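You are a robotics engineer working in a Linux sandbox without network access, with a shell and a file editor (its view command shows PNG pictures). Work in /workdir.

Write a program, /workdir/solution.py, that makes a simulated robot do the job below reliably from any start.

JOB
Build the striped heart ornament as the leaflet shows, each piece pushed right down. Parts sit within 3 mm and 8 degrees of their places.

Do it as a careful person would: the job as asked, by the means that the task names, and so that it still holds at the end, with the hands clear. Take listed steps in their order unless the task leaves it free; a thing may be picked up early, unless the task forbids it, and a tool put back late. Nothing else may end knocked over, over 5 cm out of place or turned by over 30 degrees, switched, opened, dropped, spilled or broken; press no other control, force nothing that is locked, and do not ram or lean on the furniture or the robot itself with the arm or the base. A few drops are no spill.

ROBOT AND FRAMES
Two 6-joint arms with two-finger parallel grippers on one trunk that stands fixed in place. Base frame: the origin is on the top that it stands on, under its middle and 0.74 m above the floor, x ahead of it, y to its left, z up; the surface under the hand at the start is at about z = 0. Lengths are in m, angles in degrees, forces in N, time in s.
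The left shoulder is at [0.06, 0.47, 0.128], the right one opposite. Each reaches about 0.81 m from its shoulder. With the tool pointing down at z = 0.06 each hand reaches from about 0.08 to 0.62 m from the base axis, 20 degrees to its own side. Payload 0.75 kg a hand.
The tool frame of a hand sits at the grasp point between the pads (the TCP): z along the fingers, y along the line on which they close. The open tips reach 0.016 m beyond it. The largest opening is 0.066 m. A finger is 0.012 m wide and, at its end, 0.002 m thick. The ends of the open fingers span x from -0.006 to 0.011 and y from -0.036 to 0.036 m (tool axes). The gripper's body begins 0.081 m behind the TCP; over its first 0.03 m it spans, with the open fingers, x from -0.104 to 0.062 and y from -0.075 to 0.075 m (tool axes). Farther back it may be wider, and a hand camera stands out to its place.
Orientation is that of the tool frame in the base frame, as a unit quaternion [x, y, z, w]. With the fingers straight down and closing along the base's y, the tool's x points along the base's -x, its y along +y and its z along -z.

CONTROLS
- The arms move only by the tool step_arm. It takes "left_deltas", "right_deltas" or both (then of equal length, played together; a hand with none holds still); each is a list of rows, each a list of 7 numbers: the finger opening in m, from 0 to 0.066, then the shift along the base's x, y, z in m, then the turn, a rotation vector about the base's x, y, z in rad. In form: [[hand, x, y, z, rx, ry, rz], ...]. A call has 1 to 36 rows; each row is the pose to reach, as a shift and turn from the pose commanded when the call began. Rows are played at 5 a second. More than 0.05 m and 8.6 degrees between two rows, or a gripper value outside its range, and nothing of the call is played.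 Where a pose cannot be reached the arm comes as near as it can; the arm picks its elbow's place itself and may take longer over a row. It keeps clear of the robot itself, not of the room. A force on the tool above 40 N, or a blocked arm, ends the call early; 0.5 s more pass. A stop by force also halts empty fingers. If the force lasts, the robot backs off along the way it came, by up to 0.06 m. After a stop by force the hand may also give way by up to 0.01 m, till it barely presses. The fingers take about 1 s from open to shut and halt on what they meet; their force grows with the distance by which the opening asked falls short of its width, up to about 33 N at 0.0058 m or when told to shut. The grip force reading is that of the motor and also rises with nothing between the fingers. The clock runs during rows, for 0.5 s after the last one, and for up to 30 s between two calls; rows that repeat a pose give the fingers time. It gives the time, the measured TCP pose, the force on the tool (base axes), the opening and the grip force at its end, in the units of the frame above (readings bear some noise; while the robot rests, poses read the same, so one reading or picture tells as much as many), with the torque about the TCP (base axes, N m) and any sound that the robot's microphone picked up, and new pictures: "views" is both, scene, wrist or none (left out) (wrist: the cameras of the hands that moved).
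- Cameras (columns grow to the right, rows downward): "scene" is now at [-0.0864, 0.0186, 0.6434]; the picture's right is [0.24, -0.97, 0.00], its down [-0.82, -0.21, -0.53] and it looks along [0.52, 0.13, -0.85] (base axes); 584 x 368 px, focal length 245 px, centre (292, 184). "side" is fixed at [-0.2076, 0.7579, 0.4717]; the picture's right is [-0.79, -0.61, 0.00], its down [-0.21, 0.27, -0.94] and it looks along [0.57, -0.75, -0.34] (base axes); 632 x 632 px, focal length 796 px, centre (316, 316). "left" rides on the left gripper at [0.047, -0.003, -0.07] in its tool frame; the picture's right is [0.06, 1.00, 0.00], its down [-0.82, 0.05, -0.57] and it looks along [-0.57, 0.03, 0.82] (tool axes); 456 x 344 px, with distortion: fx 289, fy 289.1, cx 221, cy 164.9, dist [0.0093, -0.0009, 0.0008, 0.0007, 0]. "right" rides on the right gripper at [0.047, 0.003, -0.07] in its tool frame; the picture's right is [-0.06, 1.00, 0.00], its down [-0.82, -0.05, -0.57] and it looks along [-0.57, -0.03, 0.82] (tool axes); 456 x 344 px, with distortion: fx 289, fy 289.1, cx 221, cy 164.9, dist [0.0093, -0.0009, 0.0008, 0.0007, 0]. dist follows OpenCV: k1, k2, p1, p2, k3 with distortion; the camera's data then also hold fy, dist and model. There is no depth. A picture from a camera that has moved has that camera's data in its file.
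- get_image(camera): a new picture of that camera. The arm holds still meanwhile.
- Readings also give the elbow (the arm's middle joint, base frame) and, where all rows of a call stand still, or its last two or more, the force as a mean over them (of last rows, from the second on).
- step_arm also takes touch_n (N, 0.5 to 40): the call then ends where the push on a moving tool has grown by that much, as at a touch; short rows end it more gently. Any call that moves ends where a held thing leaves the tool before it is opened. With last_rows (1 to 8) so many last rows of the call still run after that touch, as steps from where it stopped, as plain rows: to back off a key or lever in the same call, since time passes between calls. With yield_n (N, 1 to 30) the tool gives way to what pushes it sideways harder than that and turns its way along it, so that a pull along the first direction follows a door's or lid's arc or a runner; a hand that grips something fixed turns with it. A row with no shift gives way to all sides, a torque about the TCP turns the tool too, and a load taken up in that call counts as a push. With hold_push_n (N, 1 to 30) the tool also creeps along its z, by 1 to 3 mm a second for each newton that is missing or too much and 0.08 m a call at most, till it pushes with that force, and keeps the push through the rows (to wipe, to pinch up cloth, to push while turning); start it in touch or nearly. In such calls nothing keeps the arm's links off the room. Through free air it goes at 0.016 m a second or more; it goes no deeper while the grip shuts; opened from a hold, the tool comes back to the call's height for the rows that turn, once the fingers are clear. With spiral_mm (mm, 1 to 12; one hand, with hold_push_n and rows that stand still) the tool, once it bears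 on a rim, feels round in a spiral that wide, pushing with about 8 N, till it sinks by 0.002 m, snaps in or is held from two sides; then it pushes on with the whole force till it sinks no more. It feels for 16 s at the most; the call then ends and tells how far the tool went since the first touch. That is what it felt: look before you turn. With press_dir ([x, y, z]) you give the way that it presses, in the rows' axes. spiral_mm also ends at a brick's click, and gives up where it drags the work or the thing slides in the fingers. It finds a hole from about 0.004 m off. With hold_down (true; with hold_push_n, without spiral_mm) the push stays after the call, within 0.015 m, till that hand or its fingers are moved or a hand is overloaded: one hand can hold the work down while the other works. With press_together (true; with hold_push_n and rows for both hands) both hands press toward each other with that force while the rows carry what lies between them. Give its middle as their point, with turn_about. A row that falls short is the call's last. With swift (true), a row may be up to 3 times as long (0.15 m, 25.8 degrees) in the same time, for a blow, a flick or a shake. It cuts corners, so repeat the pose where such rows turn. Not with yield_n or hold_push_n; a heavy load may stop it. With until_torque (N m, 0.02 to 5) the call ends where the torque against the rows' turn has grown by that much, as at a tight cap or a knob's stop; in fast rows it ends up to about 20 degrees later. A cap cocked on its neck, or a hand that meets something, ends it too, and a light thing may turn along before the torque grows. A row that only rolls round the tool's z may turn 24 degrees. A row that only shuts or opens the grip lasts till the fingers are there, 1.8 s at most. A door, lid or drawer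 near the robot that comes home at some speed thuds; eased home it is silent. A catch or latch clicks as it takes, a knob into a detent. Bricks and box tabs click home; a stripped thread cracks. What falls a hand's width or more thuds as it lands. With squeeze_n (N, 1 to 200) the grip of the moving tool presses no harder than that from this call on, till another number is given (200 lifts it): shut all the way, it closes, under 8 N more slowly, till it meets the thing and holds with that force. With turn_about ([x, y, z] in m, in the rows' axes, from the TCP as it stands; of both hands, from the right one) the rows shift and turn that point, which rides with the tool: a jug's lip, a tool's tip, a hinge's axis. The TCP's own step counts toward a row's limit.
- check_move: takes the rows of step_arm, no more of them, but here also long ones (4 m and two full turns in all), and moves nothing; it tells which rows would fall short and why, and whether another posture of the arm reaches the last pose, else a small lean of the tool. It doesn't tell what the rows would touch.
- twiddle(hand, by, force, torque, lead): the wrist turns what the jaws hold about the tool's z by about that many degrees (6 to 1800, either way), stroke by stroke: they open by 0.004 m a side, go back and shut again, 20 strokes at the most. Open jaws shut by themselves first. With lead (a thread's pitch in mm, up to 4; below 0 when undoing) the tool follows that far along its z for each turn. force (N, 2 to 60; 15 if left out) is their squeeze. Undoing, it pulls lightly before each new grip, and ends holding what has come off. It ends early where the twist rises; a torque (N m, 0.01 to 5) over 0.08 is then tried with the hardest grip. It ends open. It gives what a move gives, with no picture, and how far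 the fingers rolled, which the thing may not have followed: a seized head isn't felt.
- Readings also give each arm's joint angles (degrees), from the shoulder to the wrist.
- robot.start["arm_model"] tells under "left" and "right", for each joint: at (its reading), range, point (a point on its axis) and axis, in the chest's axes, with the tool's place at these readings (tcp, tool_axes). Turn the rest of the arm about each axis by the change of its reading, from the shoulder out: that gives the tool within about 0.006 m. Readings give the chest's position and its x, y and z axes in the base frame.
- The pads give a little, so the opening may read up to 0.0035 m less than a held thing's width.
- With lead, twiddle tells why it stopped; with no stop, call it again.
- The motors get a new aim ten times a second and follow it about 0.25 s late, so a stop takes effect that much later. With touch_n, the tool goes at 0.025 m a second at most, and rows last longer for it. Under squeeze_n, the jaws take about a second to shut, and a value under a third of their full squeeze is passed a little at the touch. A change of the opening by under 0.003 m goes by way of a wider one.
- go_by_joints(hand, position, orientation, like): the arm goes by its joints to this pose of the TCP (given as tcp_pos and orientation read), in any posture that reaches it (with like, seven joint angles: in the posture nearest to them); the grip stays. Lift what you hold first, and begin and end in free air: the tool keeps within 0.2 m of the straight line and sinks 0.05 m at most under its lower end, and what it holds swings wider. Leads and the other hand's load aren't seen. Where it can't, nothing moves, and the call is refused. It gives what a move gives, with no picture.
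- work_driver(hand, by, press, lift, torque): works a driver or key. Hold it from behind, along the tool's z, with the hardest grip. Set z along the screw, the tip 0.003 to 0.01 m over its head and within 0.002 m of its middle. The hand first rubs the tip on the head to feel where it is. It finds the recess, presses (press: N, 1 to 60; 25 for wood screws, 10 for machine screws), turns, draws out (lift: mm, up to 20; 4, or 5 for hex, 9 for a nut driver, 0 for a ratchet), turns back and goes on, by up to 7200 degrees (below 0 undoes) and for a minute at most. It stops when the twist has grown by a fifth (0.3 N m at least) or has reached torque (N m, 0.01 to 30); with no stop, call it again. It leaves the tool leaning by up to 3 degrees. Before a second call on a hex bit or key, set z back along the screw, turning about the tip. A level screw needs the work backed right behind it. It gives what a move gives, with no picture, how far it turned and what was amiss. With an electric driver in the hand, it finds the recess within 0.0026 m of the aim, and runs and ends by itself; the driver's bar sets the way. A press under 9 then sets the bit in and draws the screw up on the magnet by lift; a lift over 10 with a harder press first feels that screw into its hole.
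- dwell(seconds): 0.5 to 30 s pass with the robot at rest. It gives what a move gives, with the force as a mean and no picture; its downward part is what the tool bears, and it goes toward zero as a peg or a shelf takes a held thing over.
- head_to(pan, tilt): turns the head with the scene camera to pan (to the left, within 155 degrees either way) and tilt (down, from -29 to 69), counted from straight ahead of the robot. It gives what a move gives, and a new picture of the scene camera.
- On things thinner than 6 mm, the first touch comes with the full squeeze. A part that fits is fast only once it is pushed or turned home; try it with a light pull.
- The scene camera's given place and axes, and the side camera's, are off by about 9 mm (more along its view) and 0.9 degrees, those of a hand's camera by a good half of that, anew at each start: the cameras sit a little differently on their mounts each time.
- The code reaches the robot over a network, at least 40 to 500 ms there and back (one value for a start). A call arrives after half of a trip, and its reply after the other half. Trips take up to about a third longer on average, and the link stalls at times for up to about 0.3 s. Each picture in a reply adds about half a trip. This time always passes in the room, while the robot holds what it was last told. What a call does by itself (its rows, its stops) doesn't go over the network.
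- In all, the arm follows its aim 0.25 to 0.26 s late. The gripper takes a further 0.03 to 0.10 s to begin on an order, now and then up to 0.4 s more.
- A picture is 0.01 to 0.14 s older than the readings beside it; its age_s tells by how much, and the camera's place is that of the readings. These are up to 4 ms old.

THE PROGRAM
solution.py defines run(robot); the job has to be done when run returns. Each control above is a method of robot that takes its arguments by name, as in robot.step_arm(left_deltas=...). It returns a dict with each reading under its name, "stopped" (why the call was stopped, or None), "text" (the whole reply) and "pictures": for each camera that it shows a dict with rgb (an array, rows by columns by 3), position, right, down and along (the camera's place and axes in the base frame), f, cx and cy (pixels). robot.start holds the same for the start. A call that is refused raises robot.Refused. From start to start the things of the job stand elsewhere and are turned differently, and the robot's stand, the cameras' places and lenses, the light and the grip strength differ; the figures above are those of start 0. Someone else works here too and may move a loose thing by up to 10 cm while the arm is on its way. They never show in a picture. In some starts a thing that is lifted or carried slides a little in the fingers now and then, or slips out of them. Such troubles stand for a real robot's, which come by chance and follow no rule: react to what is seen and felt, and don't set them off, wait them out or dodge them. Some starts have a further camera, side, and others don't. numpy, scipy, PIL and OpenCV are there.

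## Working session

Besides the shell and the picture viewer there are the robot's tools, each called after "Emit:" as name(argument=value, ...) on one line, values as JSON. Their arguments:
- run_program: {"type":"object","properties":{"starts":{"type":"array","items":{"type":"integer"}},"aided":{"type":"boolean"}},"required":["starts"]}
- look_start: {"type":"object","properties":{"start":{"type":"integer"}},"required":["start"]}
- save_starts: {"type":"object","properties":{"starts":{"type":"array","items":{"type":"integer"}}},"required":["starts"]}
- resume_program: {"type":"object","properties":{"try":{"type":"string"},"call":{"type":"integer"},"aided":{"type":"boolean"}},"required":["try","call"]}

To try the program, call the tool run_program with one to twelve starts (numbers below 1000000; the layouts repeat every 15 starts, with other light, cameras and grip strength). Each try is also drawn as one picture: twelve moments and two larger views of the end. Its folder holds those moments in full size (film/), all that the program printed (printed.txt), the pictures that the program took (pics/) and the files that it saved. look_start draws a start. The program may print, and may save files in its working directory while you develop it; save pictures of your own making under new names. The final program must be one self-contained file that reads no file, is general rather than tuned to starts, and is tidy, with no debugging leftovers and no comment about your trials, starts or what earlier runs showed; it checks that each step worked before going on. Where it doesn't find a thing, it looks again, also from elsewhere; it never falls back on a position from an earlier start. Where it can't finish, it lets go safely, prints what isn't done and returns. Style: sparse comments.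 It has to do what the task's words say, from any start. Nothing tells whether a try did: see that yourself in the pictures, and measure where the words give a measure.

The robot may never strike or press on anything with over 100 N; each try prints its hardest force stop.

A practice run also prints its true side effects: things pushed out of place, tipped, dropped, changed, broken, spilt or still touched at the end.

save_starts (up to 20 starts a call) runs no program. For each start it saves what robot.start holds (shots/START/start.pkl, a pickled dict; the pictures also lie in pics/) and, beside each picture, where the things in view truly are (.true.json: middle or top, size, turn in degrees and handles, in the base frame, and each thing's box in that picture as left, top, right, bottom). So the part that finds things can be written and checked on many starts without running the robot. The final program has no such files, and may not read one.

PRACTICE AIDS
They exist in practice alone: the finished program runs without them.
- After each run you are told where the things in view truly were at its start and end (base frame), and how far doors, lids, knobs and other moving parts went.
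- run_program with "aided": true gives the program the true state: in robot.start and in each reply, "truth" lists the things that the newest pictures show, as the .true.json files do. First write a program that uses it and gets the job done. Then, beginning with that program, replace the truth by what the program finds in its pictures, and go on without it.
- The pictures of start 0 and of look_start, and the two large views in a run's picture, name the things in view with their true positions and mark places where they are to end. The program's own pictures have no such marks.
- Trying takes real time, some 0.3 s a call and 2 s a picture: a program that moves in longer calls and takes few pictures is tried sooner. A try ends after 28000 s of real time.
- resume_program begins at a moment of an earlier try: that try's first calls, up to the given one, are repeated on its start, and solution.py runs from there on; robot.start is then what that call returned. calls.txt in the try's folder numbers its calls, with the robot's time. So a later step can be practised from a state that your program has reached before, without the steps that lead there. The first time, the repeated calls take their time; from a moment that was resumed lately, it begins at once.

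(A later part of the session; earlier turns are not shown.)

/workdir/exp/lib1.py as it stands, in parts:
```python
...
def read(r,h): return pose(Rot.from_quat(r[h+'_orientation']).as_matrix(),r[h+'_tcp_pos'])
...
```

```bash
cd /workdir && cat src/g_pieces.py src/h_scout.py
```

```text
# ---------------------------------------------------------------- pieces and ways to hold them

Grip = namedtuple("Grip", "pose width")
Pick = namedtuple("Pick", "hand twin grip opening way")
Goal = namedtuple("Goal", "cost seat twin")
Meeting = namedtuple("Meeting", "place twin grip")
TILTS = (-45, -30, -15, 0, 10, 20, 30, 40, 50, 60)
PLAY = 0.02


class Piece(Thing):
    """A part of the ornament. It slides down over its support, or into it, by its stroke to a seat on the base."""

    def __init__(self, name, shape, colour, height, stroke, support, grips, places=(0,)):
        super().__init__(name, shape, colour)
        self.seats = [shift(x * MM, 0, height * MM) for x in places]
        self.stroke, self.support = stroke * MM, support
        self.seat = self.width = None
        self.sole = np.array([0, 0, shape.foot(np.eye(4))])
        own = Obstacles(shape.at(np.eye(4)))
        self.grips = [grip for grip in grips if own.gap(hand_solids(grip.pose, grip.width + 9 * MM)) > 4 * MM]


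def grips(width, pads, faces=(0,), tilts=TILTS):
    """The wrist leans towards the piece's x by the tilt, with the camera on top."""
    return [Grip(turn("x", face) @ shift(x * MM, 0, z * MM) @ turn("y", 180 + tilt) @ inv(PAD), width * MM)
            for face in faces for x, z in pads for tilt in tilts]


def make_pieces(base):
    dowel = Piece("dowel", dowel_shape(), None, 74.5, 22, base,
                  grips(12, [(-2, 0), (-2, 45), (2.5, 0)], tilts=(50, 60, 70, 90, 110)))
    pieces = [dowel, Piece("spool", spool_shape(), None, 33, 139, dowel,
                           grips(32, [(-4, 12)], tilts=(0, 25, 48, 54, 60, 70, 90)))]
    widths = (26, 70, 110, 142, 162, 168)
    for k, colour in enumerate(("purple", "blue", "white", "teal", "pink")):
        bottom, top = widths[k:k + 2]
        ways = grips(22, [(0, 2.5), (12, 2.5), (min(45, 0.28 * top), 2.5)])
        ways += grips(22, [(0, 1), (min(30, 0.4 * bottom), 1)], [180])
        ways += grips(23, [(min(x, 0.4 * bottom), 1.5) for x in (0, 12, 30)], [90, 270])
        pieces.append(Piece(f"{colour} slat", slat_shape(bottom, top, colour == "pink"), colour,
                            61.5 + 23 * k, 105 - 23 * k, dowel, ways))
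    ways = grips(22, [(0, 0), (12, 0), (22, -2)]) + grips(22, [(0, 6), (20, 8)], [180])
    ways += grips(40, [(0, 1.5)], [90, 270])
    return pieces + [Piece(f"{which} red lobe", lobe_shape(), "red", 185, 12, pieces[-1], ways, (-42, 42))
                     for which in ("first", "second")]


def tightness(gap):
    return (max(0.018 - gap, 0) / 0.005) ** 2 + (max(0.008 - gap, 0) / MM) ** 2 if gap > 2.5 * MM else np.inf


def awkwardness(piece, grasp):
    """How badly a tool pose, in the frame of the upright piece, suits putting it in."""
    pad, tilt = (grasp @ PAD)[:3, 3], np.arctan2(grasp[2, 0], -grasp[2, 2]) / DEG
    if abs(grasp[2, 1]) > 0.2 or not 5 < tilt < 78 or norm(pad[:2]) > 0.027:
        return np.inf
    return (max(30 - tilt, 0) / 12) ** 2 + tilt / 40 + (norm(pad) / 0.018) ** 2


class Planner:
    """Finds ways to get one piece to its seat: at once, or by way of a free spot or of the other hand."""

    def __init__(self, world, piece, base, board):
        self.world, self.piece, self.base, self.board = world, piece, base, board
        self.rooms = {hand: Room(world, hand, [piece], other_parked=True) for hand in HANDS}
        self.bench = Obstacles([(FLOOR, shift(z=-BOARD_TOP))] + BOARD.at(board.pose))
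        self.upright = [twin for twin in piece.shape.twins if twin[2, 2] > 0.5]
        taken = [other.seat for other in world.things if isinstance(other, Piece) and other.seat is not None]
        self.seats = [seat for seat in piece.seats if all(distance(seat, other) > MM for other in taken)]

    def goal(self, hand, grip, margin=3):
        room, best = self.rooms[hand], Goal(np.inf, None, None)
        awkward = awkwardness(self.piece, grip.pose)
        for seat, twin in itertools.product(self.seats, self.upright):
            down = self.base.pose @ seat @ twin @ grip.pose
            way = [shift(z=z) @ down for z in np.linspace(0, self.piece.stroke + 0.03, 4)]
            if awkward < best.cost and all(room.reaches(T, margin) for T in way):
                q = joints_for(hand, down)
                cost = awkward + tightness(min(room.gap(T, grip.width + 0.03, low=True) for T in way))
                cost += (max(65 - q[2], 0) / 15) ** 2 + (max(35 - q[4], q[4] - 90, 0) / 15) ** 2
                best = min(best, Goal(cost, seat, twin), key=lambda goal: goal.cost)
        return best

    @cached_property
    def goal_costs(self):
        return {hand: [self.goal(hand, grip).cost for grip in self.piece.grips] for hand in HANDS}

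    def access(self, hand, grip, pose, lift=0.028):
        """The cost of gripping the piece where it has this pose, the opening for it, and the shifts that lead away."""
        room, T, best = self.rooms[hand], pose @ grip.pose, (np.inf, None, None)
        if T[2, 2] > -0.3 or not room.reaches(T, 3):
            return best
        load = self.piece.shape.at(inv(grip.pose))
        resting = min(room.things.gap(self.piece.shape.at(pose)) - MM, 8 * MM)
        outward = unit((pose - self.base.pose)[:3, 3] * [1, 1, 0])
        for opening, direction in itertools.product((PLAY, 0.6 * PLAY), ([0, 0, 1], -T[:3, 2], outward + [0, 0, 1])):
            extra, opening = 2 * (opening < PLAY), grip.width + opening
            if best[0] <= extra or self.bench.gap(hand_solids(T, opening)[:2]) < 0:
                continue
            way = [np.array([0, 0, lift]) + share * 0.08 * unit(np.array(direction)) for share in (0, 0.33, 0.67, 1)]
            cost = extra + tightness(room.gap(T, opening, low=True))
            for U in [shift(*step) @ T for step in way]:
                if cost < best[0]:
                    free = room.things.gap([(solid, U @ V) for solid, V in load]) > resting
                    cost = max(cost, extra + tightness(room.gap(U, opening, low=True))) if free else np.inf
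            if cost < best[0]:
                best = cost, opening, (way[0], way[-1])
        return best

    def pick(self, lift):
        options = []
        for hand, twin in itertools.product(HANDS, self.piece.shape.twins):
            for grip, goal_cost in zip(self.piece.grips, self.goal_costs[hand]):
                T = self.piece.pose @ twin @ grip.pose
                if T[2, 2] < -0.3 and self.rooms[hand].reaches(T, 3):
                    upright = grip.pose[2, 2] < -0.4
                    onward = min(goal_cost, (9 if upright else 14) + norm((grip.pose @ PAD)[:3, 3]) / 0.05)
                    onward += (max(60 - joints_for(hand, T)[2], 0) / 20) ** 2
                    options.append((onward, not upright and goal_cost == np.inf, hand, twin, grip))
        best, least = None, np.inf
        for onward, handed_over, hand, twin, grip in sorted(options, key=lambda option: option[0]):
            if onward < least:
                cost, opening, way = self.access(hand, grip, self.piece.pose @ twin, lift)
                if handed_over and cost + onward < least:
                    cost += self.meeting(hand, grip)[0]
                if cost + onward < least:
                    best, least = Pick(hand, twin, grip, opening, way), cost + onward
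        return best

    def spot(self, hand, grip):
        """A pose on the board in which to leave the piece for a better grip, and the way there."""
        easy = [(taker, other) for taker in HANDS for other, cost in zip(self.piece.grips, self.goal_costs[taker])
                if cost < min(self.goal_costs[taker]) + 0.5]
        poses = [self.board.pose @ shift(x, y, BOARD_TOP - self.piece.sole[2]) @ turn("z", angle) for x, y, angle
                 in itertools.product(np.linspace(-0.3, 0.3, 16), np.linspace(-0.1, 0.1, 6), range(0, 360, 30))]
        poses = [T for T in poses
                 if (np.abs(apply(inv(self.board.pose) @ T, self.piece.shape.corners)[:, :2]) < [0.32, 0.14]).all()]
        here, best, least = self.world.pose(self.piece), None, np.inf
        for T in sorted(poses, key=lambda T: distance(T, here) + angle_between(T, here) * MM):
            if least > 0.5 and self.rooms[hand].things.gap(self.piece.shape.at(T)) > 0.015:
                cost, opening, way = self.access(hand, grip, T)
                if cost < least:
                    cost += min([self.access(taker, other, T @ twin)[0]
                                 for taker, other in easy for twin in self.upright] + [20])
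                if cost < least:
                    best, least = (T, opening, way), cost
        return best

    def meeting(self, giver, grip):
        """The cost of handing the piece over, where to hold it for that, and the taker's grip."""
        taker, load = OTHER[giver], self.piece.shape.at(inv(grip.pose))
        giving = Obstacles([part for back, play in ((0, 0), (0, 0.012), (0.02, 0.012), (0.05, 0.012))
                            for part in hand_solids(grip.pose @ shift(z=-back), grip.width + play)])
        options = []
        for twin in self.piece.shape.twins:
            for other, goal_cost in zip(self.piece.grips, self.goal_costs[taker]):
                if other.pose[2, 2] < -0.4 and other.pose[2, 0] > 0.3:
                    gap = min(giving.gap(hand_solids(twin @ other.pose @ shift(z=-back), other.width + play))
                              for back, play in ((0, 0), (0, PLAY), (0.025, PLAY)))
                    options.append((tightness(gap) + min(goal_cost, 7), twin, other))
        places = [shift(x, y, z) @ turn("z", yaw) @ turn("y", pitch) @ turn("x", roll)
                  for z in (0.16, 0.24, 0.34) for x, y in ((0.3, 0.12), (0.3, -0.12), (0.17, 0), (0.3, 0))
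                  for pitch in (0, -30, 30) for yaw in (90, -90) for roll in range(0, 360, 30)]
        for cost, twin, other in sorted(options, key=lambda option: option[0])[:6]:
            for T in places if cost < np.inf else ():
                tools = {giver: T @ grip.pose, taker: T @ twin @ other.pose}
                ways = [(hand, U @ shift(z=-back)) for hand, U in tools.items() for back in (0, 0.07)]
                if (all(self.rooms[hand].reaches(U, 6) for hand, U in ways)
                        and all(self.rooms[hand].gap(U, WIDE) >= AMPLE for hand, U in ways)
                        and self.rooms[giver].gap(tools[giver], WIDE, load) >= AMPLE and arms_apart(tools)):
                    return cost, Meeting(T, twin, other)
        return np.inf, None


def arms_apart(tools):
    limbs = {hand: limb_solids(hand, joints_for(hand, T)) for hand, T in tools.items()}
    return all(Obstacles(limbs[OTHER[hand]]).gap(limbs[hand] + hand_solids(T, WIDE)) >= AMPLE
               for hand, T in tools.items())
# ---------------------------------------------------------------- looking

TOUR = [(0.32, 0.03), (0.3, 0.1), (0.44, 0.1), (0.44, 0.28), (0.22, 0.28), (0.16, 0.08), (0.3, 0.18), (0.32, 0.0)]
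FLOORS = (0, BOARD_TOP)
SURE = 0.7


class Scout:
    """Finds the things and keeps track of them."""

    def __init__(self, robot):
        self.base = Thing("base", BASE, "stone")
        self.board = Thing("board", BOARD, tracked=False)
        self.leaflet = Thing("leaflet", LEAFLET, "white", tracked=False)
        self.holder = Thing("dowel holder", HOLDER, tracked=False)
        self.pieces = make_pieces(self.base)
        self.dowel = self.pieces[0]
        self.world = World([self.base, self.board, self.leaflet, self.holder] + self.pieces, robot.start)
        self.robot, self.arms = robot, Arms(robot, self.world)
        self.finger_views = [view for view in self.world.take(robot.start) if view.camera in HANDS]

    def overview(self):
        for hand in HANDS:
            self.arms.park(hand)
        return self.arms.picture("scene")

    def viewpoints(self, hand, point, *reaches):
        room, held = Room(self.world, hand), self.arms.held(hand)
        load = held.shape.at(held.pose) if held else ()
        return [T for reach in reaches for T in viewpoints(self.world.mount(hand), point, reach)
                if room.reaches(T, 7) and room.gap(T, WIDE, load) >= AMPLE]

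    def tour(self):
        """Pictures from all over the bench, in postures as unlike as can be."""
        views = []
        for hand in HANDS:
            used = [self.world.readings[hand].q]

            def novelty(T):
                q = joints_for(hand, T)
                return norm((q - used) * [1, 1, 1, 0.7, 1, 0.4], axis=1).min() - 0.1 * abs(q[5] - used[-1][5])

            for x, y in TOUR:
                options = self.viewpoints(hand, np.array([x, y * SIDE[hand], 0.02]), 0.34, 0.39)
                if options:
                    views += self.arms.travel(hand, max(options, key=novelty))
                    used.append(self.world.readings[hand].q)
            self.arms.park(hand)
        return views

    def close_views(self, point, reach):
        """Two slanting pictures of a point from different sides."""
        screens = [part for thing in self.world.tracked() for part in thing.shape.at(self.world.pose(thing))]
        for hand in sorted(HANDS, key=lambda hand: -point[1] * SIDE[hand]):
            options = []
            for T in self.viewpoints(hand, point, reach, reach + 0.06):
                eye = (T @ self.world.mount(hand))[:3, 3]
                near = point + 0.06 * unit(eye - point)
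                if not any(solid.blocks(apply(inv(U), eye), apply(inv(U), near[None]), 0.01)[0] for solid, U in screens):
                    options.append((T, unit(eye - point), 3 * norm(eye - point) + 4 * abs(unit(eye - point)[2] - 0.82)))
            if options and not self.arms.held(hand):
                self.arms.park(OTHER[hand])
                views, last = [], np.zeros(3)
                for _ in range(2):
                    here = self.world.readings[hand].q
                    T, last, _ = min(options, key=lambda option: option[2] + 3 * option[1] @ last
                                     + norm(joints_for(hand, option[0]) - here) / 400)
                    views += self.arms.travel(hand, T)
                self.world.see(views)
                return views
        return []

    def candidates(self, views, thing, poses, area=BENCH, step=2.5 * MM):
        alike = [other for other in self.world.known() if other is not thing and other.colour == thing.colour]
        return [pose for score, pose in self.world.search(views, thing, poses, area, step)
                if score > 0.17 and all(distance(pose, self.world.pose(other)) > 0.02 for other in alike)]

    def identify(self, piece, views, near):
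        """Works out how a piece lies near a pose; tells how well the views bear that out."""
        area = near[:2, 3] + np.array([[-0.02], [0.02]])
        found = [pair for rest in piece.shape.rests
                 for pair in self.world.search(views, piece, stances(piece.shape, [rest], self.floors(near), 5), area)[:1]]
        poses = [near] + [pose for _, pose in sorted(found, key=lambda pair: -pair[0])]
        return quality(self.world.choose(views, piece, poses, LOOSE))

    def floors(self, near):
        return FLOORS + (0.041,) * bool(distance(near, self.base.pose) < 0.09)

    def find(self, piece):
        """Looks for a piece from the head, and then with the hands from all over the bench."""
        piece.pose = None
        self.world.surveyed = self.dowel.pose is not None
        poses = stances(piece.shape, piece.shape.rests, [BOARD_TOP / 2], 0.5 / piece.shape.radius)
        for look in (self.overview, self.tour):
            for near in self.candidates(look(), piece, poses)[:3]:
                views = self.close_views(near[:3, 3], 0.23 if self.world.surveyed else 0.3)
                if views and self.identify(piece, views, near) > SURE - 0.1:
                    self.world.surveyed = self.dowel.pose is not None
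                    return
                piece.pose = None

    def survey(self):
        world = self.world
        for hand in HANDS:
            self.arms.park(hand)
        scene = world.take(self.robot.head_to(pan=0, tilt=57))
        for thing in [self.leaflet, self.base] + [piece for piece in self.pieces if piece.colour]:
            poses = stances(thing.shape, thing.shape.rests[:1], [BOARD_TOP], 7.5)
            if thing is self.leaflet:
                poses = stances(LEAFLET, LEAFLET.rests, [0], 4, around=0)
            for pose in self.candidates(scene, thing, poses)[:1]:
                world.put(thing, pose, FLAT if thing is self.base else LOOSE)
        if self.base.pose is None:
            raise Setback("the base is not to be seen")
        world.see(scene, trust=0.03)
        for view in self.finger_views:
            world.see_fingers(view)
        views = self.tour()
        for view in views:
            world.see([view], trust=0.03)
        sightings = world.recalibrate(self.finger_views, views + scene)
        around = self.base.pose[:2, 3] + np.array([[-0.14], [0.14]])
        poses = stances(BOARD, BOARD.rests, [0], 0.5, around=heading(self.base.pose))
        world.put(self.board, world.search(views + scene, self.board, poses, around)[0][1], FLAT)
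        for piece in self.pieces:
            if piece.pose is None:
                poses = stances(piece.shape, piece.shape.rests[:1], FLOORS[piece is self.dowel:], 30 - 22 * bool(piece.colour))
                nearby = self.candidates(views, piece, poses, step=2 * MM)[:3]
            else:
                nearby = [piece.pose] * bool(quality(sightings[piece]) < SURE + 0.1)
            if nearby and not any(self.identify(piece, views, near) > SURE - 0.1 for near in nearby):
                piece.pose = None
            if piece is self.dowel and piece.pose is not None:
                world.put(self.holder, shift(*piece.pose[:2, 3], BOARD_TOP + 0.01) @ turn("z", heading(piece.pose)), FLAT)
        world.recalibrate(self.finger_views, views + scene)
        world.surveyed = self.dowel.pose is not None

    def review(self):
        """Checks from the head that the pieces are where they were, and looks for those that aren't."""
        scene = self.overview()[0]
        self.world.mask_arms(scene)
        lying = [piece for piece in self.pieces if piece.pose is not None and not piece.hand and piece.seat is None]
        for piece, sighting in self.world.sightings({scene: self.world.mean}, lying).items():
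            if sighting.count > 40 and sighting.share < 0.3:
                piece.pose = None
        for piece in self.pieces:
            if piece.pose is None:
                self.find(piece)
```

```bash
cd /workdir && cat src/i_job.py dev/log.py dev/replay.py dev/dbg.py dev/build.py dev/smoke.py mont.py
```

```text
# ---------------------------------------------------------------- building

GRIPPED = spread(2, 0.4, 2, 0.6, 3, 0.6)
CREEP = spread(0.3, 0.05, 0.3, 0.1, 0.4, 0.1)
LEAN = spread(0.15, 0.15, 0.1, 0.8, 0.8, 1.2)
SEATED = spread(1.5, 1.5, 0.2, 0.4, 0.4, 2)


class Builder(Scout):
    def planner(self, piece):
        return Planner(self.world, piece, self.base, self.board)

    def sight(self, piece, views):
        """Follows a piece that is about to be gripped."""
        sighting = self.world.see(views)[piece]
        if sighting.count > 20 and quality(sighting) < 0.55:
            if quality(self.world.choose(views, piece, [piece.pose], LOOSE)) < 0.55 and not piece.hand:
                piece.pose = None
                raise Setback(f"the {piece.name} is not where it was")

    def grasp(self, piece, hand, twin, grip, opening, way):
        """Comes in by the shifts of the way, from the last to the first, and shuts the fingers on the piece."""
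        arms, world, giver = self.arms, self.world, piece.hand
        near, far = way

        def target(step):
            return shift(*step) @ world.pose(piece) @ twin @ grip.pose

        arms.opening[hand] = opening
        world.loosen(piece, 0.2 * LOOSE)
        self.sight(piece, arms.travel(hand, target(far)))
        for step in ((near + far) / 2, near, near / 3):
            self.sight(piece, arms.straight(hand, target(step)))
        for _ in range(3):
            arms.straight(hand, target(0 * near), step=0.004)
            if distance(world.tool(hand), target(0 * near)) < 2 * MM:
                break
        grasp = inv(world.pose(piece) @ twin) @ world.tool(hand)
        views = arms.grip(hand, 0, "wrist")
        if not -6 * MM < world.readings[hand].opening - grip.width < 3 * MM:
            arms.grip(hand, opening)
            arms.straight(hand, *[shift(*step) @ world.tool(hand) for step in way], views="none")
            piece.pose = piece.pose if giver else None
            raise Setback(f"the fingers missed the {piece.name}")
        # the fingers centre and square the piece
        slide = twist_of(inv(grasp @ PAD) @ grip.pose @ PAD) * [1, 0, 1, 0, 1, 0]
        held = PAD @ nudge(slide) @ inv(grip.pose @ PAD)
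        world.put(piece, held, GRIPPED, hand, inv(held) @ PAD)
        piece.width = grip.width
        return views

    def feel(self, piece, views, shaken=False):
        """Follows the piece in the hand, which may have slid."""
        world, pad = self.world, inv(piece.pose) @ PAD
        world.loosen(piece, 0.5 * GRIPPED if shaken else CREEP, pad)
        sighting = world.see(views)[piece]
        if quality(sighting) < SURE:
            world.choose(views, piece, [piece.pose] + world.slides(views, piece), GRIPPED, pad)

    def pick(self, piece):
        over_seat = min(norm((piece.pose - self.base.pose @ seat)[:2, 3]) for seat in piece.seats) < 0.01
        plan = self.planner(piece).pick(0.028 + over_seat * piece.stroke)
        if plan is None:
            piece.pose = None
            raise Setback(f"the {piece.name} cannot be gripped where it lies")
        self.arms.park(OTHER[plan.hand])
        self.grasp(piece, *plan)
        tool = self.world.tool(plan.hand)
        self.arms.rise(plan.hand, plan.way[0][2] + 0.01, "none")
        self.feel(piece, self.arms.straight(plan.hand, shift(*plan.way[1]) @ tool), shaken=True)

    def let_go(self, piece, opening):
        hand, pose = piece.hand, self.world.pose(piece)
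        self.world.put(piece, pose, 0.4 * LOOSE)
        self.arms.grip(hand, opening)

    def set_down(self, piece, pose, opening, way):
        hand, (near, far) = piece.hand, way
        self.feel(piece, self.arms.travel(hand, shift(*far) @ pose @ inv(piece.pose)), shaken=True)
        for step in (near, near / 3):
            self.feel(piece, self.arms.straight(hand, shift(*step) @ pose @ inv(piece.pose)))
        self.press(piece, pose[2, 3] - 0.012)
        self.let_go(piece, opening)
        self.sight(piece, self.arms.straight(hand, *[shift(*step) @ self.world.tool(hand) for step in way]))

    def hand_over(self, piece, meeting):
        giver, taker, width = piece.hand, OTHER[piece.hand], piece.width
        self.feel(piece, self.arms.travel(giver, meeting.place @ inv(piece.pose)), shaken=True)
        self.feel(piece, self.arms.straight(giver, meeting.place @ inv(piece.pose)))
        back = -(meeting.place @ meeting.twin @ meeting.grip.pose)[:3, 2]
        self.grasp(piece, taker, meeting.twin, meeting.grip, meeting.grip.width + PLAY, (0.035 * back, 0.09 * back))
        self.arms.grip(giver, width + 0.012)
        self.arms.straight(giver, self.world.tool(giver) @ shift(z=-0.07), views="none")
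        self.arms.park(giver)
        self.feel(piece, self.arms.picture(taker), shaken=True)

    def height(self, piece):
        return self.world.pose(piece)[2, 3]

    def press(self, piece, lowest):
        """Pushes the held piece down till it sinks no more, and eases off again."""
        lag = 0
        while lag < 5 * MM and self.height(piece) > lowest:
            before = self.height(piece)
            self.arms.rise(piece.hand, -3 * MM)
            sunk = before - self.height(piece)
            lag = lag + 3 * MM - sunk if sunk < 2 * MM else 0
        self.feel(piece, self.arms.rise(piece.hand, lag), shaken=True)

    def mouth(self, piece, seat):
        """The piece's pose as it meets its support."""
        support = piece.support
        relative = seat if support is self.base else inv(support.seat) @ seat
        return support.pose @ shift(z=piece.stroke) @ relative

    def enter(self, piece, seat, aim):
        """Steers the piece down onto its support and a little way on; tells whether it went on."""
        hand = piece.hand

        def miss():
            return apply(self.mouth(piece, seat), piece.sole + aim) - apply(self.world.pose(piece), piece.sole)

        for height in (0.022, 0.014):
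            self.feel(piece, self.arms.straight(hand, shift(z=height) @ self.mouth(piece, seat) @ inv(piece.pose)))
        for height in (0.009, 0.006, 0.0045, 0.0035, 0.003, 0.003, 0.003):
            sole = apply(self.world.pose(piece), piece.sole)
            self.feel(piece, self.arms.steer(hand, sole, np.r_[miss()[:2], min(miss()[2] + height, 0)]))
            if height < 0.005 and norm(miss()[:2]) < 0.6 * MM:
                break
        for _ in range(5):
            before = miss()[2]
            self.feel(piece, self.arms.rise(hand, -4 * MM + min(before, 0)))
            if miss()[2] > 5 * MM or miss()[2] - before < 1.5 * MM:
                break
        return miss()[2] > 5 * MM

    def slide_home(self, piece, seat):
        hand, home = piece.hand, self.base.pose @ seat
        while self.height(piece) - home[2, 3] > 7 * MM:
            before = self.height(piece) - home[2, 3]
            left = max(before - 0.02, 4 * MM)
            self.arms.straight(hand, shift(z=left) @ home @ inv(piece.pose), step=0.004)
            if self.height(piece) - home[2, 3] > (before + left) / 2 + MM:
                break
        self.press(piece, home[2, 3] - 4 * MM)
        return self.height(piece) - home[2, 3] < 2.5 * MM

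    def unsettle(self):
        """Allows for what a touch may have done to the parts that are in."""
        for piece in self.pieces:
            if piece.seat is not None:
                self.world.loosen(piece, LEAN if piece is self.dowel else SEATED, shift(*piece.sole))

    def insert(self, piece, goal):
        arms, world, hand = self.arms, self.world, piece.hand
        held = piece.pose @ inv(goal.twin)
        world.put(piece, held, GRIPPED, hand, inv(held) @ PAD)
        above = shift(z=0.035) @ self.mouth(piece, goal.seat) @ inv(piece.pose)
        back = -unit(above[:3, 2] * [1, 1, 0])
        aside = above[:3, 1] * -np.sign(above[0, 1])
        self.feel(piece, arms.travel(hand, shift(*0.035 * (back + aside)) @ above) + arms.picture("scene"))
        for aim in ((0, 0), (0, 0), (1.3, 0), (-1.3, 0), (0, 1.3), (0, -1.3)):
            above = shift(z=0.035) @ self.mouth(piece, goal.seat) @ inv(piece.pose)
            self.feel(piece, arms.straight(hand, above) + arms.picture("scene"), shaken=True)
            entered = self.enter(piece, goal.seat, np.r_[aim, 0] * MM)
            self.unsettle()
            if entered and self.slide_home(piece, goal.seat):
                break
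            self.feel(piece, arms.rise(hand, above[2, 3] - world.tool(hand)[2, 3]), shaken=True)
        else:
            raise Setback(f"the {piece.name} does not go on")
        self.let_go(piece, piece.width + PLAY)
        world.put_on(piece, self.base, goal.seat, LEAN if piece is self.dowel else SEATED, shift(*piece.sole))
        piece.seat = goal.seat
        self.unsettle()
        arms.rise(hand, piece.stroke + 0.03, "none")
        views = arms.travel(hand, shift(*0.02 * back) @ shift(z=0.04 + piece.sole[2] * -0.7) @ above)
        if quality(world.see(views + arms.picture("scene"))[piece]) < 0.45:
            piece.pose = piece.seat = None
            raise Setback(f"the {piece.name} is not on its seat")

    def advance(self, piece):
        """Takes a piece one step nearer to its seat."""
        if piece.pose is None:
            raise Setback(f"the {piece.name} is not to be seen")
        if not piece.hand:
            return self.pick(piece)
        self.arms.park(OTHER[piece.hand])
        planner, grip = self.planner(piece), Grip(inv(piece.pose), piece.width)
        goal = planner.goal(piece.hand, grip, margin=0)
        if goal.cost < 16:
            return self.insert(piece, goal)
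        spot = planner.spot(piece.hand, grip)
        if spot:
            return self.set_down(piece, *spot)
        meeting = planner.meeting(piece.hand, grip)[1]
        if not meeting:
            raise Setback(f"the {piece.name} cannot be turned upright")
        self.hand_over(piece, meeting)

    def build(self):
        self.survey()
        setbacks = 0
        while setbacks < 4:
            waiting = [piece for piece in self.pieces if piece.seat is None]
            if not waiting:
                break
            try:
                if not waiting[0].hand:
                    self.review()
                self.advance(waiting[0])
            except Setback as reason:
                setbacks += 1
                print(reason)
        self.overview()


def run(robot):
    Builder(robot).build()
import os, pickle, time, traceback, functools
np.set_printoptions(precision=1,suppress=True,linewidth=250)
class Rec:
    def __init__(s,robot): s.robot=robot;s.start=robot.start;s.Refused=robot.Refused;s.n=0;s.f=open('log.pkl','wb') if not hasattr(robot,'replay') else None;s.note('start',{},robot.start)
    def note(s,n,kw,r):
        s.last=r
        if s.f: pickle.dump((n,kw,r),s.f);s.f.flush()
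        for t in r.get('truth') or []:
            if 'oval' in t['name']: s.base=t
        x=[l[:150] for l in r.get('text','').split('\n') if not l.startswith(('left_','right_','chest','head','clock')) and 'joints allow' not in l and n=='step_arm']
        if x: LOG('   !',x)
    def __getattr__(s,n):
        def f(**kw):
            r=getattr(s.robot,n)(**kw);s.n+=1;s.note(n,kw,r);return r
        return f
DEV={}
def LOG(*a): print(DEV['r'].n if 'r' in DEV else 0,*a,file=DEV['f'],flush=True)
def short(t): return {'first red lobe':'r1','second red lobe':'r2'}.get(t.name,t.name[:2])
def truth_of(t):
    b=DEV['b'];r=DEV['r'];B=b.base.pose
    if t.pose is None or B is None: return ''
    G=shift(0,0,.025)@turn('z',90*np.sign(B[1,0]))@inv(B);T=G@b.world.pose(t);p=T[:3,3]
    o=f"{short(t)}{p*1e3} lean{T[:2,2]/DEG} yaw{heading(T)%180-90:.1f}"
    k={'spool':'wooden'}.get(t.name,t.colour+' heart' if t.colour else t.name)
    c=[x for x in r.last.get('truth') or [] if k in x['name']]
    if c and 'base' in r.__dict__:
        o0=np.r_[r.base['centre'][:2],0];x=min(c,key=lambda x:norm(x['centre']-o0-p));q=x['centre']-o0-[0,0,.006*(t.colour=='pink')]
        o+=f" T{np.round(q*1e3).astype(int)} t{x['tilt']} y{x['yaw']%180-90:.0f}"
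    return o
def brief(x):
    if isinstance(x,Thing): return short(x)
    if isinstance(x,(str,bool,np.bool_,Sighting)) or x is None: return str(x) if not isinstance(x,Sighting) else f'{x.count:.0f}:{100*x.share:.0f}/{100*x.worst:.0f}'
    if isinstance(x,(float,int)): return f'{x:.3f}'
    if isinstance(x,Grip): return f"{np.degrees(np.arcsin(-x.pose[0,2])):.0f}/{(x.pose@PAD)[:3,3]*1e3}"
    return ''
def trace(cls,name,after=False):
    g=getattr(cls,name)
    @functools.wraps(g)
    def f(s,*a,**k):
        if not after: LOG('==',name,*filter(None,map(brief,a)),f't={time.time()-DEV["t"]:.0f}')
        r=g(s,*a,**k)
        if after or isinstance(r,(bool,np.bool_)): LOG('  ',name,*filter(None,map(brief,a)),'->',brief(r),*[truth_of(t) for t in a if isinstance(t,Piece)])
        return r
    setattr(cls,name,f)
for n in ('find','tour','review'): trace(Scout,n)
for n in ('grasp','insert','enter','slide_home','set_down','hand_over','let_go','straighten','inspect','recover'):
    if hasattr(Builder,n): trace(Builder,n)
trace(Scout,'identify',True);trace(World,'choose',True);trace(Builder,'press',True)
def _wrap():
    see,recal,send,init=World.see,World.recalibrate,Arms.send,Scout.__init__
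    def see2(s,views,things=None,**k):
        r=see(s,views,things,**k)
        if not k:
            cur=[t for t in s.known() if t.hand] or [p for p in DEV['b'].pieces if p.seat is not None][-1:]+[p for p in DEV['b'].pieces if p.seat is None][:1]
            LOG('  see',''.join(v.camera[0] for v in views),' '.join(short(t)+brief(x) for t,x in r.items() if x.count>10 and (t in cur or x.share<.7)),'|',*[truth_of(t) for t in cur])
        if 'hook' in DEV: DEV['hook'](s,views,r,k)
        return r
    def recal2(s,*a):
        r=recal(s,*a);LOG('recal',' '.join(short(t)+brief(x) for t,x in r.items()));return r
    def send2(s,hand,*a,**k):
        try: return send(s,hand,*a,**k)
        finally:
            t=s.held(hand)
            if t: LOG('    mv',truth_of(t),'F',np.array(DEV['r'].last[hand+'_force']).round(),'w',DEV['r'].last[hand+'_width'])
    def init2(s,robot): DEV['b']=s;init(s,robot)
    World.see,World.recalibrate,Arms.send,Scout.__init__=see2,recal2,send2,init2
    Setback.__init__=lambda s,m:(LOG('SETBACK',m),Exception.__init__(s,m))[1]
_wrap();_run=run
def run(robot):
    DEV.update(f=open('log.txt','w'),t=time.time());DEV['r']=Rec(robot)
    try: _run(DEV['r'])
    except Exception: LOG('CRASH',traceback.format_exc());print('CRASH')
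    LOG('END',f't={time.time()-DEV["t"]:.0f}',*['\n   '+truth_of(p) for p in DEV['b'].pieces])
"""python3 replay.py RUN [n1 n2 ...]: replays a run's replies through the present code; draws the fits after those calls -> v/m.png; log in dev/log.txt"""
from dbg import *
import sol
exec(open('/workdir/dev/log.py').read(),sol.__dict__)
def load(run):
    f=open(glob.glob(f'/workdir/runs/*{run}/log.pkl')[0],'rb');L=[]
    try:
        while True: L.append(pickle.load(f))
    except (EOFError,pickle.UnpicklingError): return L
class Done(BaseException): pass
class Replay:
    replay=True
    class Refused(Exception): pass
    def __init__(s,L,stop): s.L=L;s.start=L[0][2];s.n=0;s.stop=stop
    def __getattr__(s,n):
        def f(**kw):
            s.n+=1
            if s.n>=len(s.L) or s.n>s.stop or s.L[s.n][0]!=n or set(s.L[s.n][1])!=set(kw) or kw.get('views')!=s.L[s.n][1].get('views'): raise Done(s.n)
            return s.L[s.n][2]
        return f
def cached(run):
    path=f'/tmp/search_{run}.pkl';C=pickle.load(open(path,'rb')) if os.path.exists(path) and not os.environ.get('FRESH') else {};g=World.search
    def f(s,views,thing,st,area=BENCH,step=.002):
        key=(sol.DEV['r'].n,thing.name,len(st),st[0].round(2).tobytes(),(area*50).round().tobytes())
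        if key not in C: C[key]=g(s,views,thing,st,area,step);pickle.dump(C,open(path,'wb'))
        else: [s.mask_arms(v) for v in views]
        return C[key]
    World.search=f
def play(run,stop,hook):
    cached(run);sol.DEV['hook']=hook
    try: sol.run(Replay(load(run),stop))
    except Done as e: print('replay ended at',e)
if __name__=='__main__':
    N=list(map(int,sys.argv[2:]));ims=[];k=float(os.environ.get('K',1.3))
    def hook(w,views,r,opt):
        n=sol.DEV['r'].n
        if n in N and (not opt or os.environ.get('ALL')):
            for v in views[:2]:
                if v.camera!='scene': ims.append(draw(w,v,k,label=str(n)))
                else: ims.append(draw(w,v,2*k)[int(2*k*60):int(2*k*232),int(2*k*170):int(2*k*398)])
    play(sys.argv[1],max(N,default=1e9),hook)
    if ims: mont(ims,'/workdir/v/m.png',int(4.1/k))
import os;os.environ['OPENBLAS_NUM_THREADS']='1'
import sys;sys.path.insert(0,'/workdir')
from sol import *
import pickle,json,time,glob
from mont import mont
np.set_printoptions(precision=1,suppress=True,linewidth=200)
def draw(w,v,k=2,things=None,label=''):
    im=cv2.resize(np.ascontiguousarray(v.rgb[...,::-1]).astype(np.uint8),None,fx=k,fy=k,interpolation=cv2.INTER_CUBIC)
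    fr=w.layout(v,w.mean)
    for t in things or w.known():
        l=w.outline(v,t,fr)
        if len(l.points)<2: continue
        m,f=v.edge_steps(l,t.colour,2)
        for p,ok in zip(l.pixels,f&(abs(m)<1.2)): cv2.circle(im,tuple(np.int32(((p+.5)*k-.5)*16)),12,(0,255,0) if ok else (0,0,255),-1,cv2.LINE_AA,4)
    cv2.putText(im,label,(4,16),0,.55,(0,255,255),2)
    return im
import glob,sys
src='\n\n'.join(open(f).read() for f in sorted(glob.glob('/workdir/src/*.py')))
open('/workdir/dev/sol.py','w').write(src)
if len(sys.argv)>1:
    open('/workdir/solution.py','w').write(src+''.join('\n\n'+open(f'/workdir/dev/{n}.py').read() for n in sys.argv[1:] if n!='final'))
from replay import *
class Fake:
    replay=True
    class Refused(Exception): pass
    def __init__(s): s.L=[x for x in pickle.load(open('../runs/010_start10/log.pkl','rb')) if x[0]!='err'];s.start=s.L[0][2]
    def head_to(s,**k): return [x for x in s.L if x[0]=='head_to'][0][2]
    def get_image(s,**k): return s.head_to()
    def step_arm(s,**k): raise Done()
F=Fake();Arms.park=lambda s,h:None;cached('smoke')
Scout.tour=lambda s:[v for x in F.L if x[0]=='step_arm' for v in s.world.take(x[2])]
try: sol.run(F)
except Done: pass
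import cv2,sys,numpy as np
def mont(files,out,cols=2,scale=1.0):
    ims=[cv2.imread(f) if isinstance(f,str) else f for f in files]
    ims=[cv2.resize(i,None,fx=scale,fy=scale,interpolation=cv2.INTER_CUBIC if scale>1 else cv2.INTER_AREA) for i in ims]
    h=max(i.shape[0] for i in ims);w=max(i.shape[1] for i in ims)
    rows=(len(ims)+cols-1)//cols
    M=np.zeros((rows*h,cols*w,3),np.uint8)
    for k,i in enumerate(ims):
        M[k//cols*h:k//cols*h+i.shape[0],k%cols*w:k%cols*w+i.shape[1]]=i
        if isinstance(files[k],str): cv2.putText(M,files[k][-28:],(k%cols*w+3,k//cols*h+12),0,0.4,(0,255,0),1)
    cv2.imwrite(out,M)
if __name__=='__main__':
    mont(sys.argv[4:],sys.argv[1],int(sys.argv[2]),float(sys.argv[3]))
```

```bash
cd /workdir && python3 dev/build.py log && python3 -c "import ast;ast.parse(open('solution.py').read())" && ls runs | tail -5
```

```text
011_start1
011_start2
012_start1
012_start2
013_start1
```

Emit:
run_program(starts=[1,7], aided=true)

```text
start 1: the program ran to its end; ended at 742 s after 116 calls; force stops 0; side effects: none; picture: runs/014_start1/film.png
truly, at the start (base frame, m): square dowel middle [0.255, 0.18, 0.09], turned -90.0 degrees; wooden spool middle [0.294, -0.135, 0.026], turned -70.0 degrees; purple heart slat middle [0.277, -0.303, 0.021], turned -167.0 degrees; blue heart slat middle [0.377, 0.303, 0.021], turned -89.0 degrees; white heart slat middle [0.44, -0.2, 0.021], turned -87.0 degrees; teal heart slat middle [0.216, 0.285, 0.021], turned 113.0 degrees; pink heart slat middle [0.37, -0.259, 0.027], turned -101.0 degrees; red heart lobe middle [0.447, 0.263, 0.029], turned 127.0 degrees; red heart lobe middle [0.431, 0.019, 0.029], turned 125.0 degrees; cast oval base middle [0.31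, 0.035, 0.025], turned -90.0 degrees; heart project board middle [0.35, 0.035, 0.015], turned -90.0 degrees; tea towel middle [0.357, -0.45, 0.021], its own corners [[0.471, -0.361, 0.014], [0.468, -0.447, 0.01], [0.261, -0.543, 0.001], [0.388, -0.409, 0.046]], 21% lying open; striped ornament leaflet middle [0.596, 0.035, 0.133], turned -90.0 degrees
truly, at the end (base frame, m): square dowel middle [0.255, 0.18, 0.09], turned -90.0 degrees; wooden spool middle [0.294, -0.135, 0.026], turned -70.0 degrees; purple heart slat middle [0.277, -0.303, 0.021], turned -167.0 degrees; blue heart slat middle [0.377, 0.303, 0.021], turned -89.0 degrees; white heart slat middle [0.44, -0.2, 0.021], turned -87.0 degrees; teal heart slat middle [0.216, 0.285, 0.021], turned 113.0 degrees; pink heart slat middle [0.37, -0.259, 0.027], turned -101.0 degrees; red heart lobe middle [0.447, 0.263, 0.029], turned 127.0 degrees; red heart lobe middle [0.431, 0.019, 0.029], turned 125.0 degrees; tea towel middle [0.357, -0.45, 0.021], its own corners [[0.471, -0.361, 0.014], [0.468, -0.447, 0.01], [0.261, -0.543, 0.001], [0.388, -0.409, 0.046]], 21% lying open; blue sock middle [0.349, 0.495, 0.004], its own corners (two of the hem, then the upper outer ends) [[0.208, 0.533, 0.005], [0.341, 0.43, 0.005], [0.501, 0.502, 0.006], [0.474, 0.552, 0.007]], the middle of its top edge [0.32, 0.5, 0.001], 100% lying open; blue sock middle [0.349, 0.59, 0.004], its own corners (two of the hem, then the upper outer ends) [[0.208, 0.628, 0.005], [0.341, 0.525, 0.005], [0.501, 0.597, 0.006], [0.474, 0.647, 0.007]], the middle of its top edge [0.32, 0.595, 0.001], 100% lying open; art brush middle [0.632, 0.584, 0.126], turned -152.0 degrees; art brush middle [0.632, 0.602, 0.126], turned 160.0 degrees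; art brush middle [0.643, 0.577, 0.125], turned -155.0 degrees
the dowel is not where it was
the dowel cannot be gripped where it lies
the dowel is not to be seen
the dowel cannot be gripped where it lies

start 7: the program ran to its end; ended at 2091 s after 754 calls; force stops 0; side effects: none; picture: runs/014_start7/film.png
truly, at the start (base frame, m): square dowel middle [0.255, 0.18, 0.09], turned -90.0 degrees; wooden spool middle [0.223, -0.06, 0.026], turned 86.0 degrees; purple heart slat middle [0.162, -0.126, 0.012], turned 9.0 degrees; blue heart slat middle [0.374, 0.188, 0.021], turned -28.0 degrees; white heart slat middle [0.403, -0.309, 0.021], turned -26.0 degrees; teal heart slat middle [0.13, 0.205, 0.012], turned -78.0 degrees; pink heart slat middle [0.33, -0.201, 0.027], turned 24.0 degrees; red heart lobe middle [0.433, 0.288, 0.029], turned -61.0 degrees; red heart lobe middle [0.445, -0.035, 0.029], turned 87.0 degrees; cast oval base middle [0.31, 0.035, 0.025], turned -90.0 degrees; heart project board middle [0.35, 0.035, 0.015], turned -90.0 degrees; striped ornament leaflet middle [0.596, 0.035, 0.133], turned -90.0 degrees; tea towel middle [0.357, -0.45, 0.021], its own corners [[0.47, -0.361, 0.014], [0.467, -0.447, 0.01], [0.261, -0.543, 0.001], [0.388, -0.409, 0.046]], 21% lying open
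truly, at the end (base frame, m): square dowel middle [0.31, 0.035, 0.1], turned -1.0 degrees; wooden spool middle [0.31, 0.035, 0.058], turned 64.0 degrees; purple heart slat middle [0.31, 0.035, 0.086], turned 90.0 degrees; blue heart slat middle [0.31, 0.035, 0.109], turned -90.0 degrees; white heart slat middle [0.31, 0.035, 0.132], turned 90.0 degrees; teal heart slat middle [0.31, 0.034, 0.155], turned 89.0 degrees; pink heart slat middle [0.31, 0.034, 0.184], turned -91.0 degrees; red heart lobe middle [0.311, 0.076, 0.21], turned 89.0 degrees; red heart lobe middle [0.309, -0.009, 0.21], turned 90.0 degrees; tea towel middle [0.357, -0.45, 0.021], its own corners [[0.47, -0.361, 0.014], [0.467, -0.447, 0.01], [0.261, -0.543, 0.001], [0.388, -0.409, 0.046]], 21% lying open; blue sock middle [0.349, 0.495, 0.004], its own corners (two of the hem, then the upper outer ends) [[0.208, 0.532, 0.005], [0.341, 0.429, 0.005], [0.501, 0.502, 0.006], [0.474, 0.552, 0.007]], the middle of its top edge [0.321, 0.5, 0.001], 100% lying open; blue sock middle [0.349, 0.59, 0.004], its own corners (two of the hem, then the upper outer ends) [[0.208, 0.627, 0.005], [0.341, 0.524, 0.005], [0.501, 0.597, 0.006], [0.474, 0.647, 0.007]], the middle of its top edge [0.321, 0.595, 0.001], 100% lying open; art brush middle [0.633, 0.584, 0.126], turned -152.0 degrees; art brush middle [0.632, 0.602, 0.126], turned 160.0 degrees; art brush middle [0.643, 0.576, 0.125], turned -155.0 degrees; tall glass middle [0.652, 0.594, 0.075], turned 110.0 degrees
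the purple slat is not where it was
the pink slat is not where it was
```

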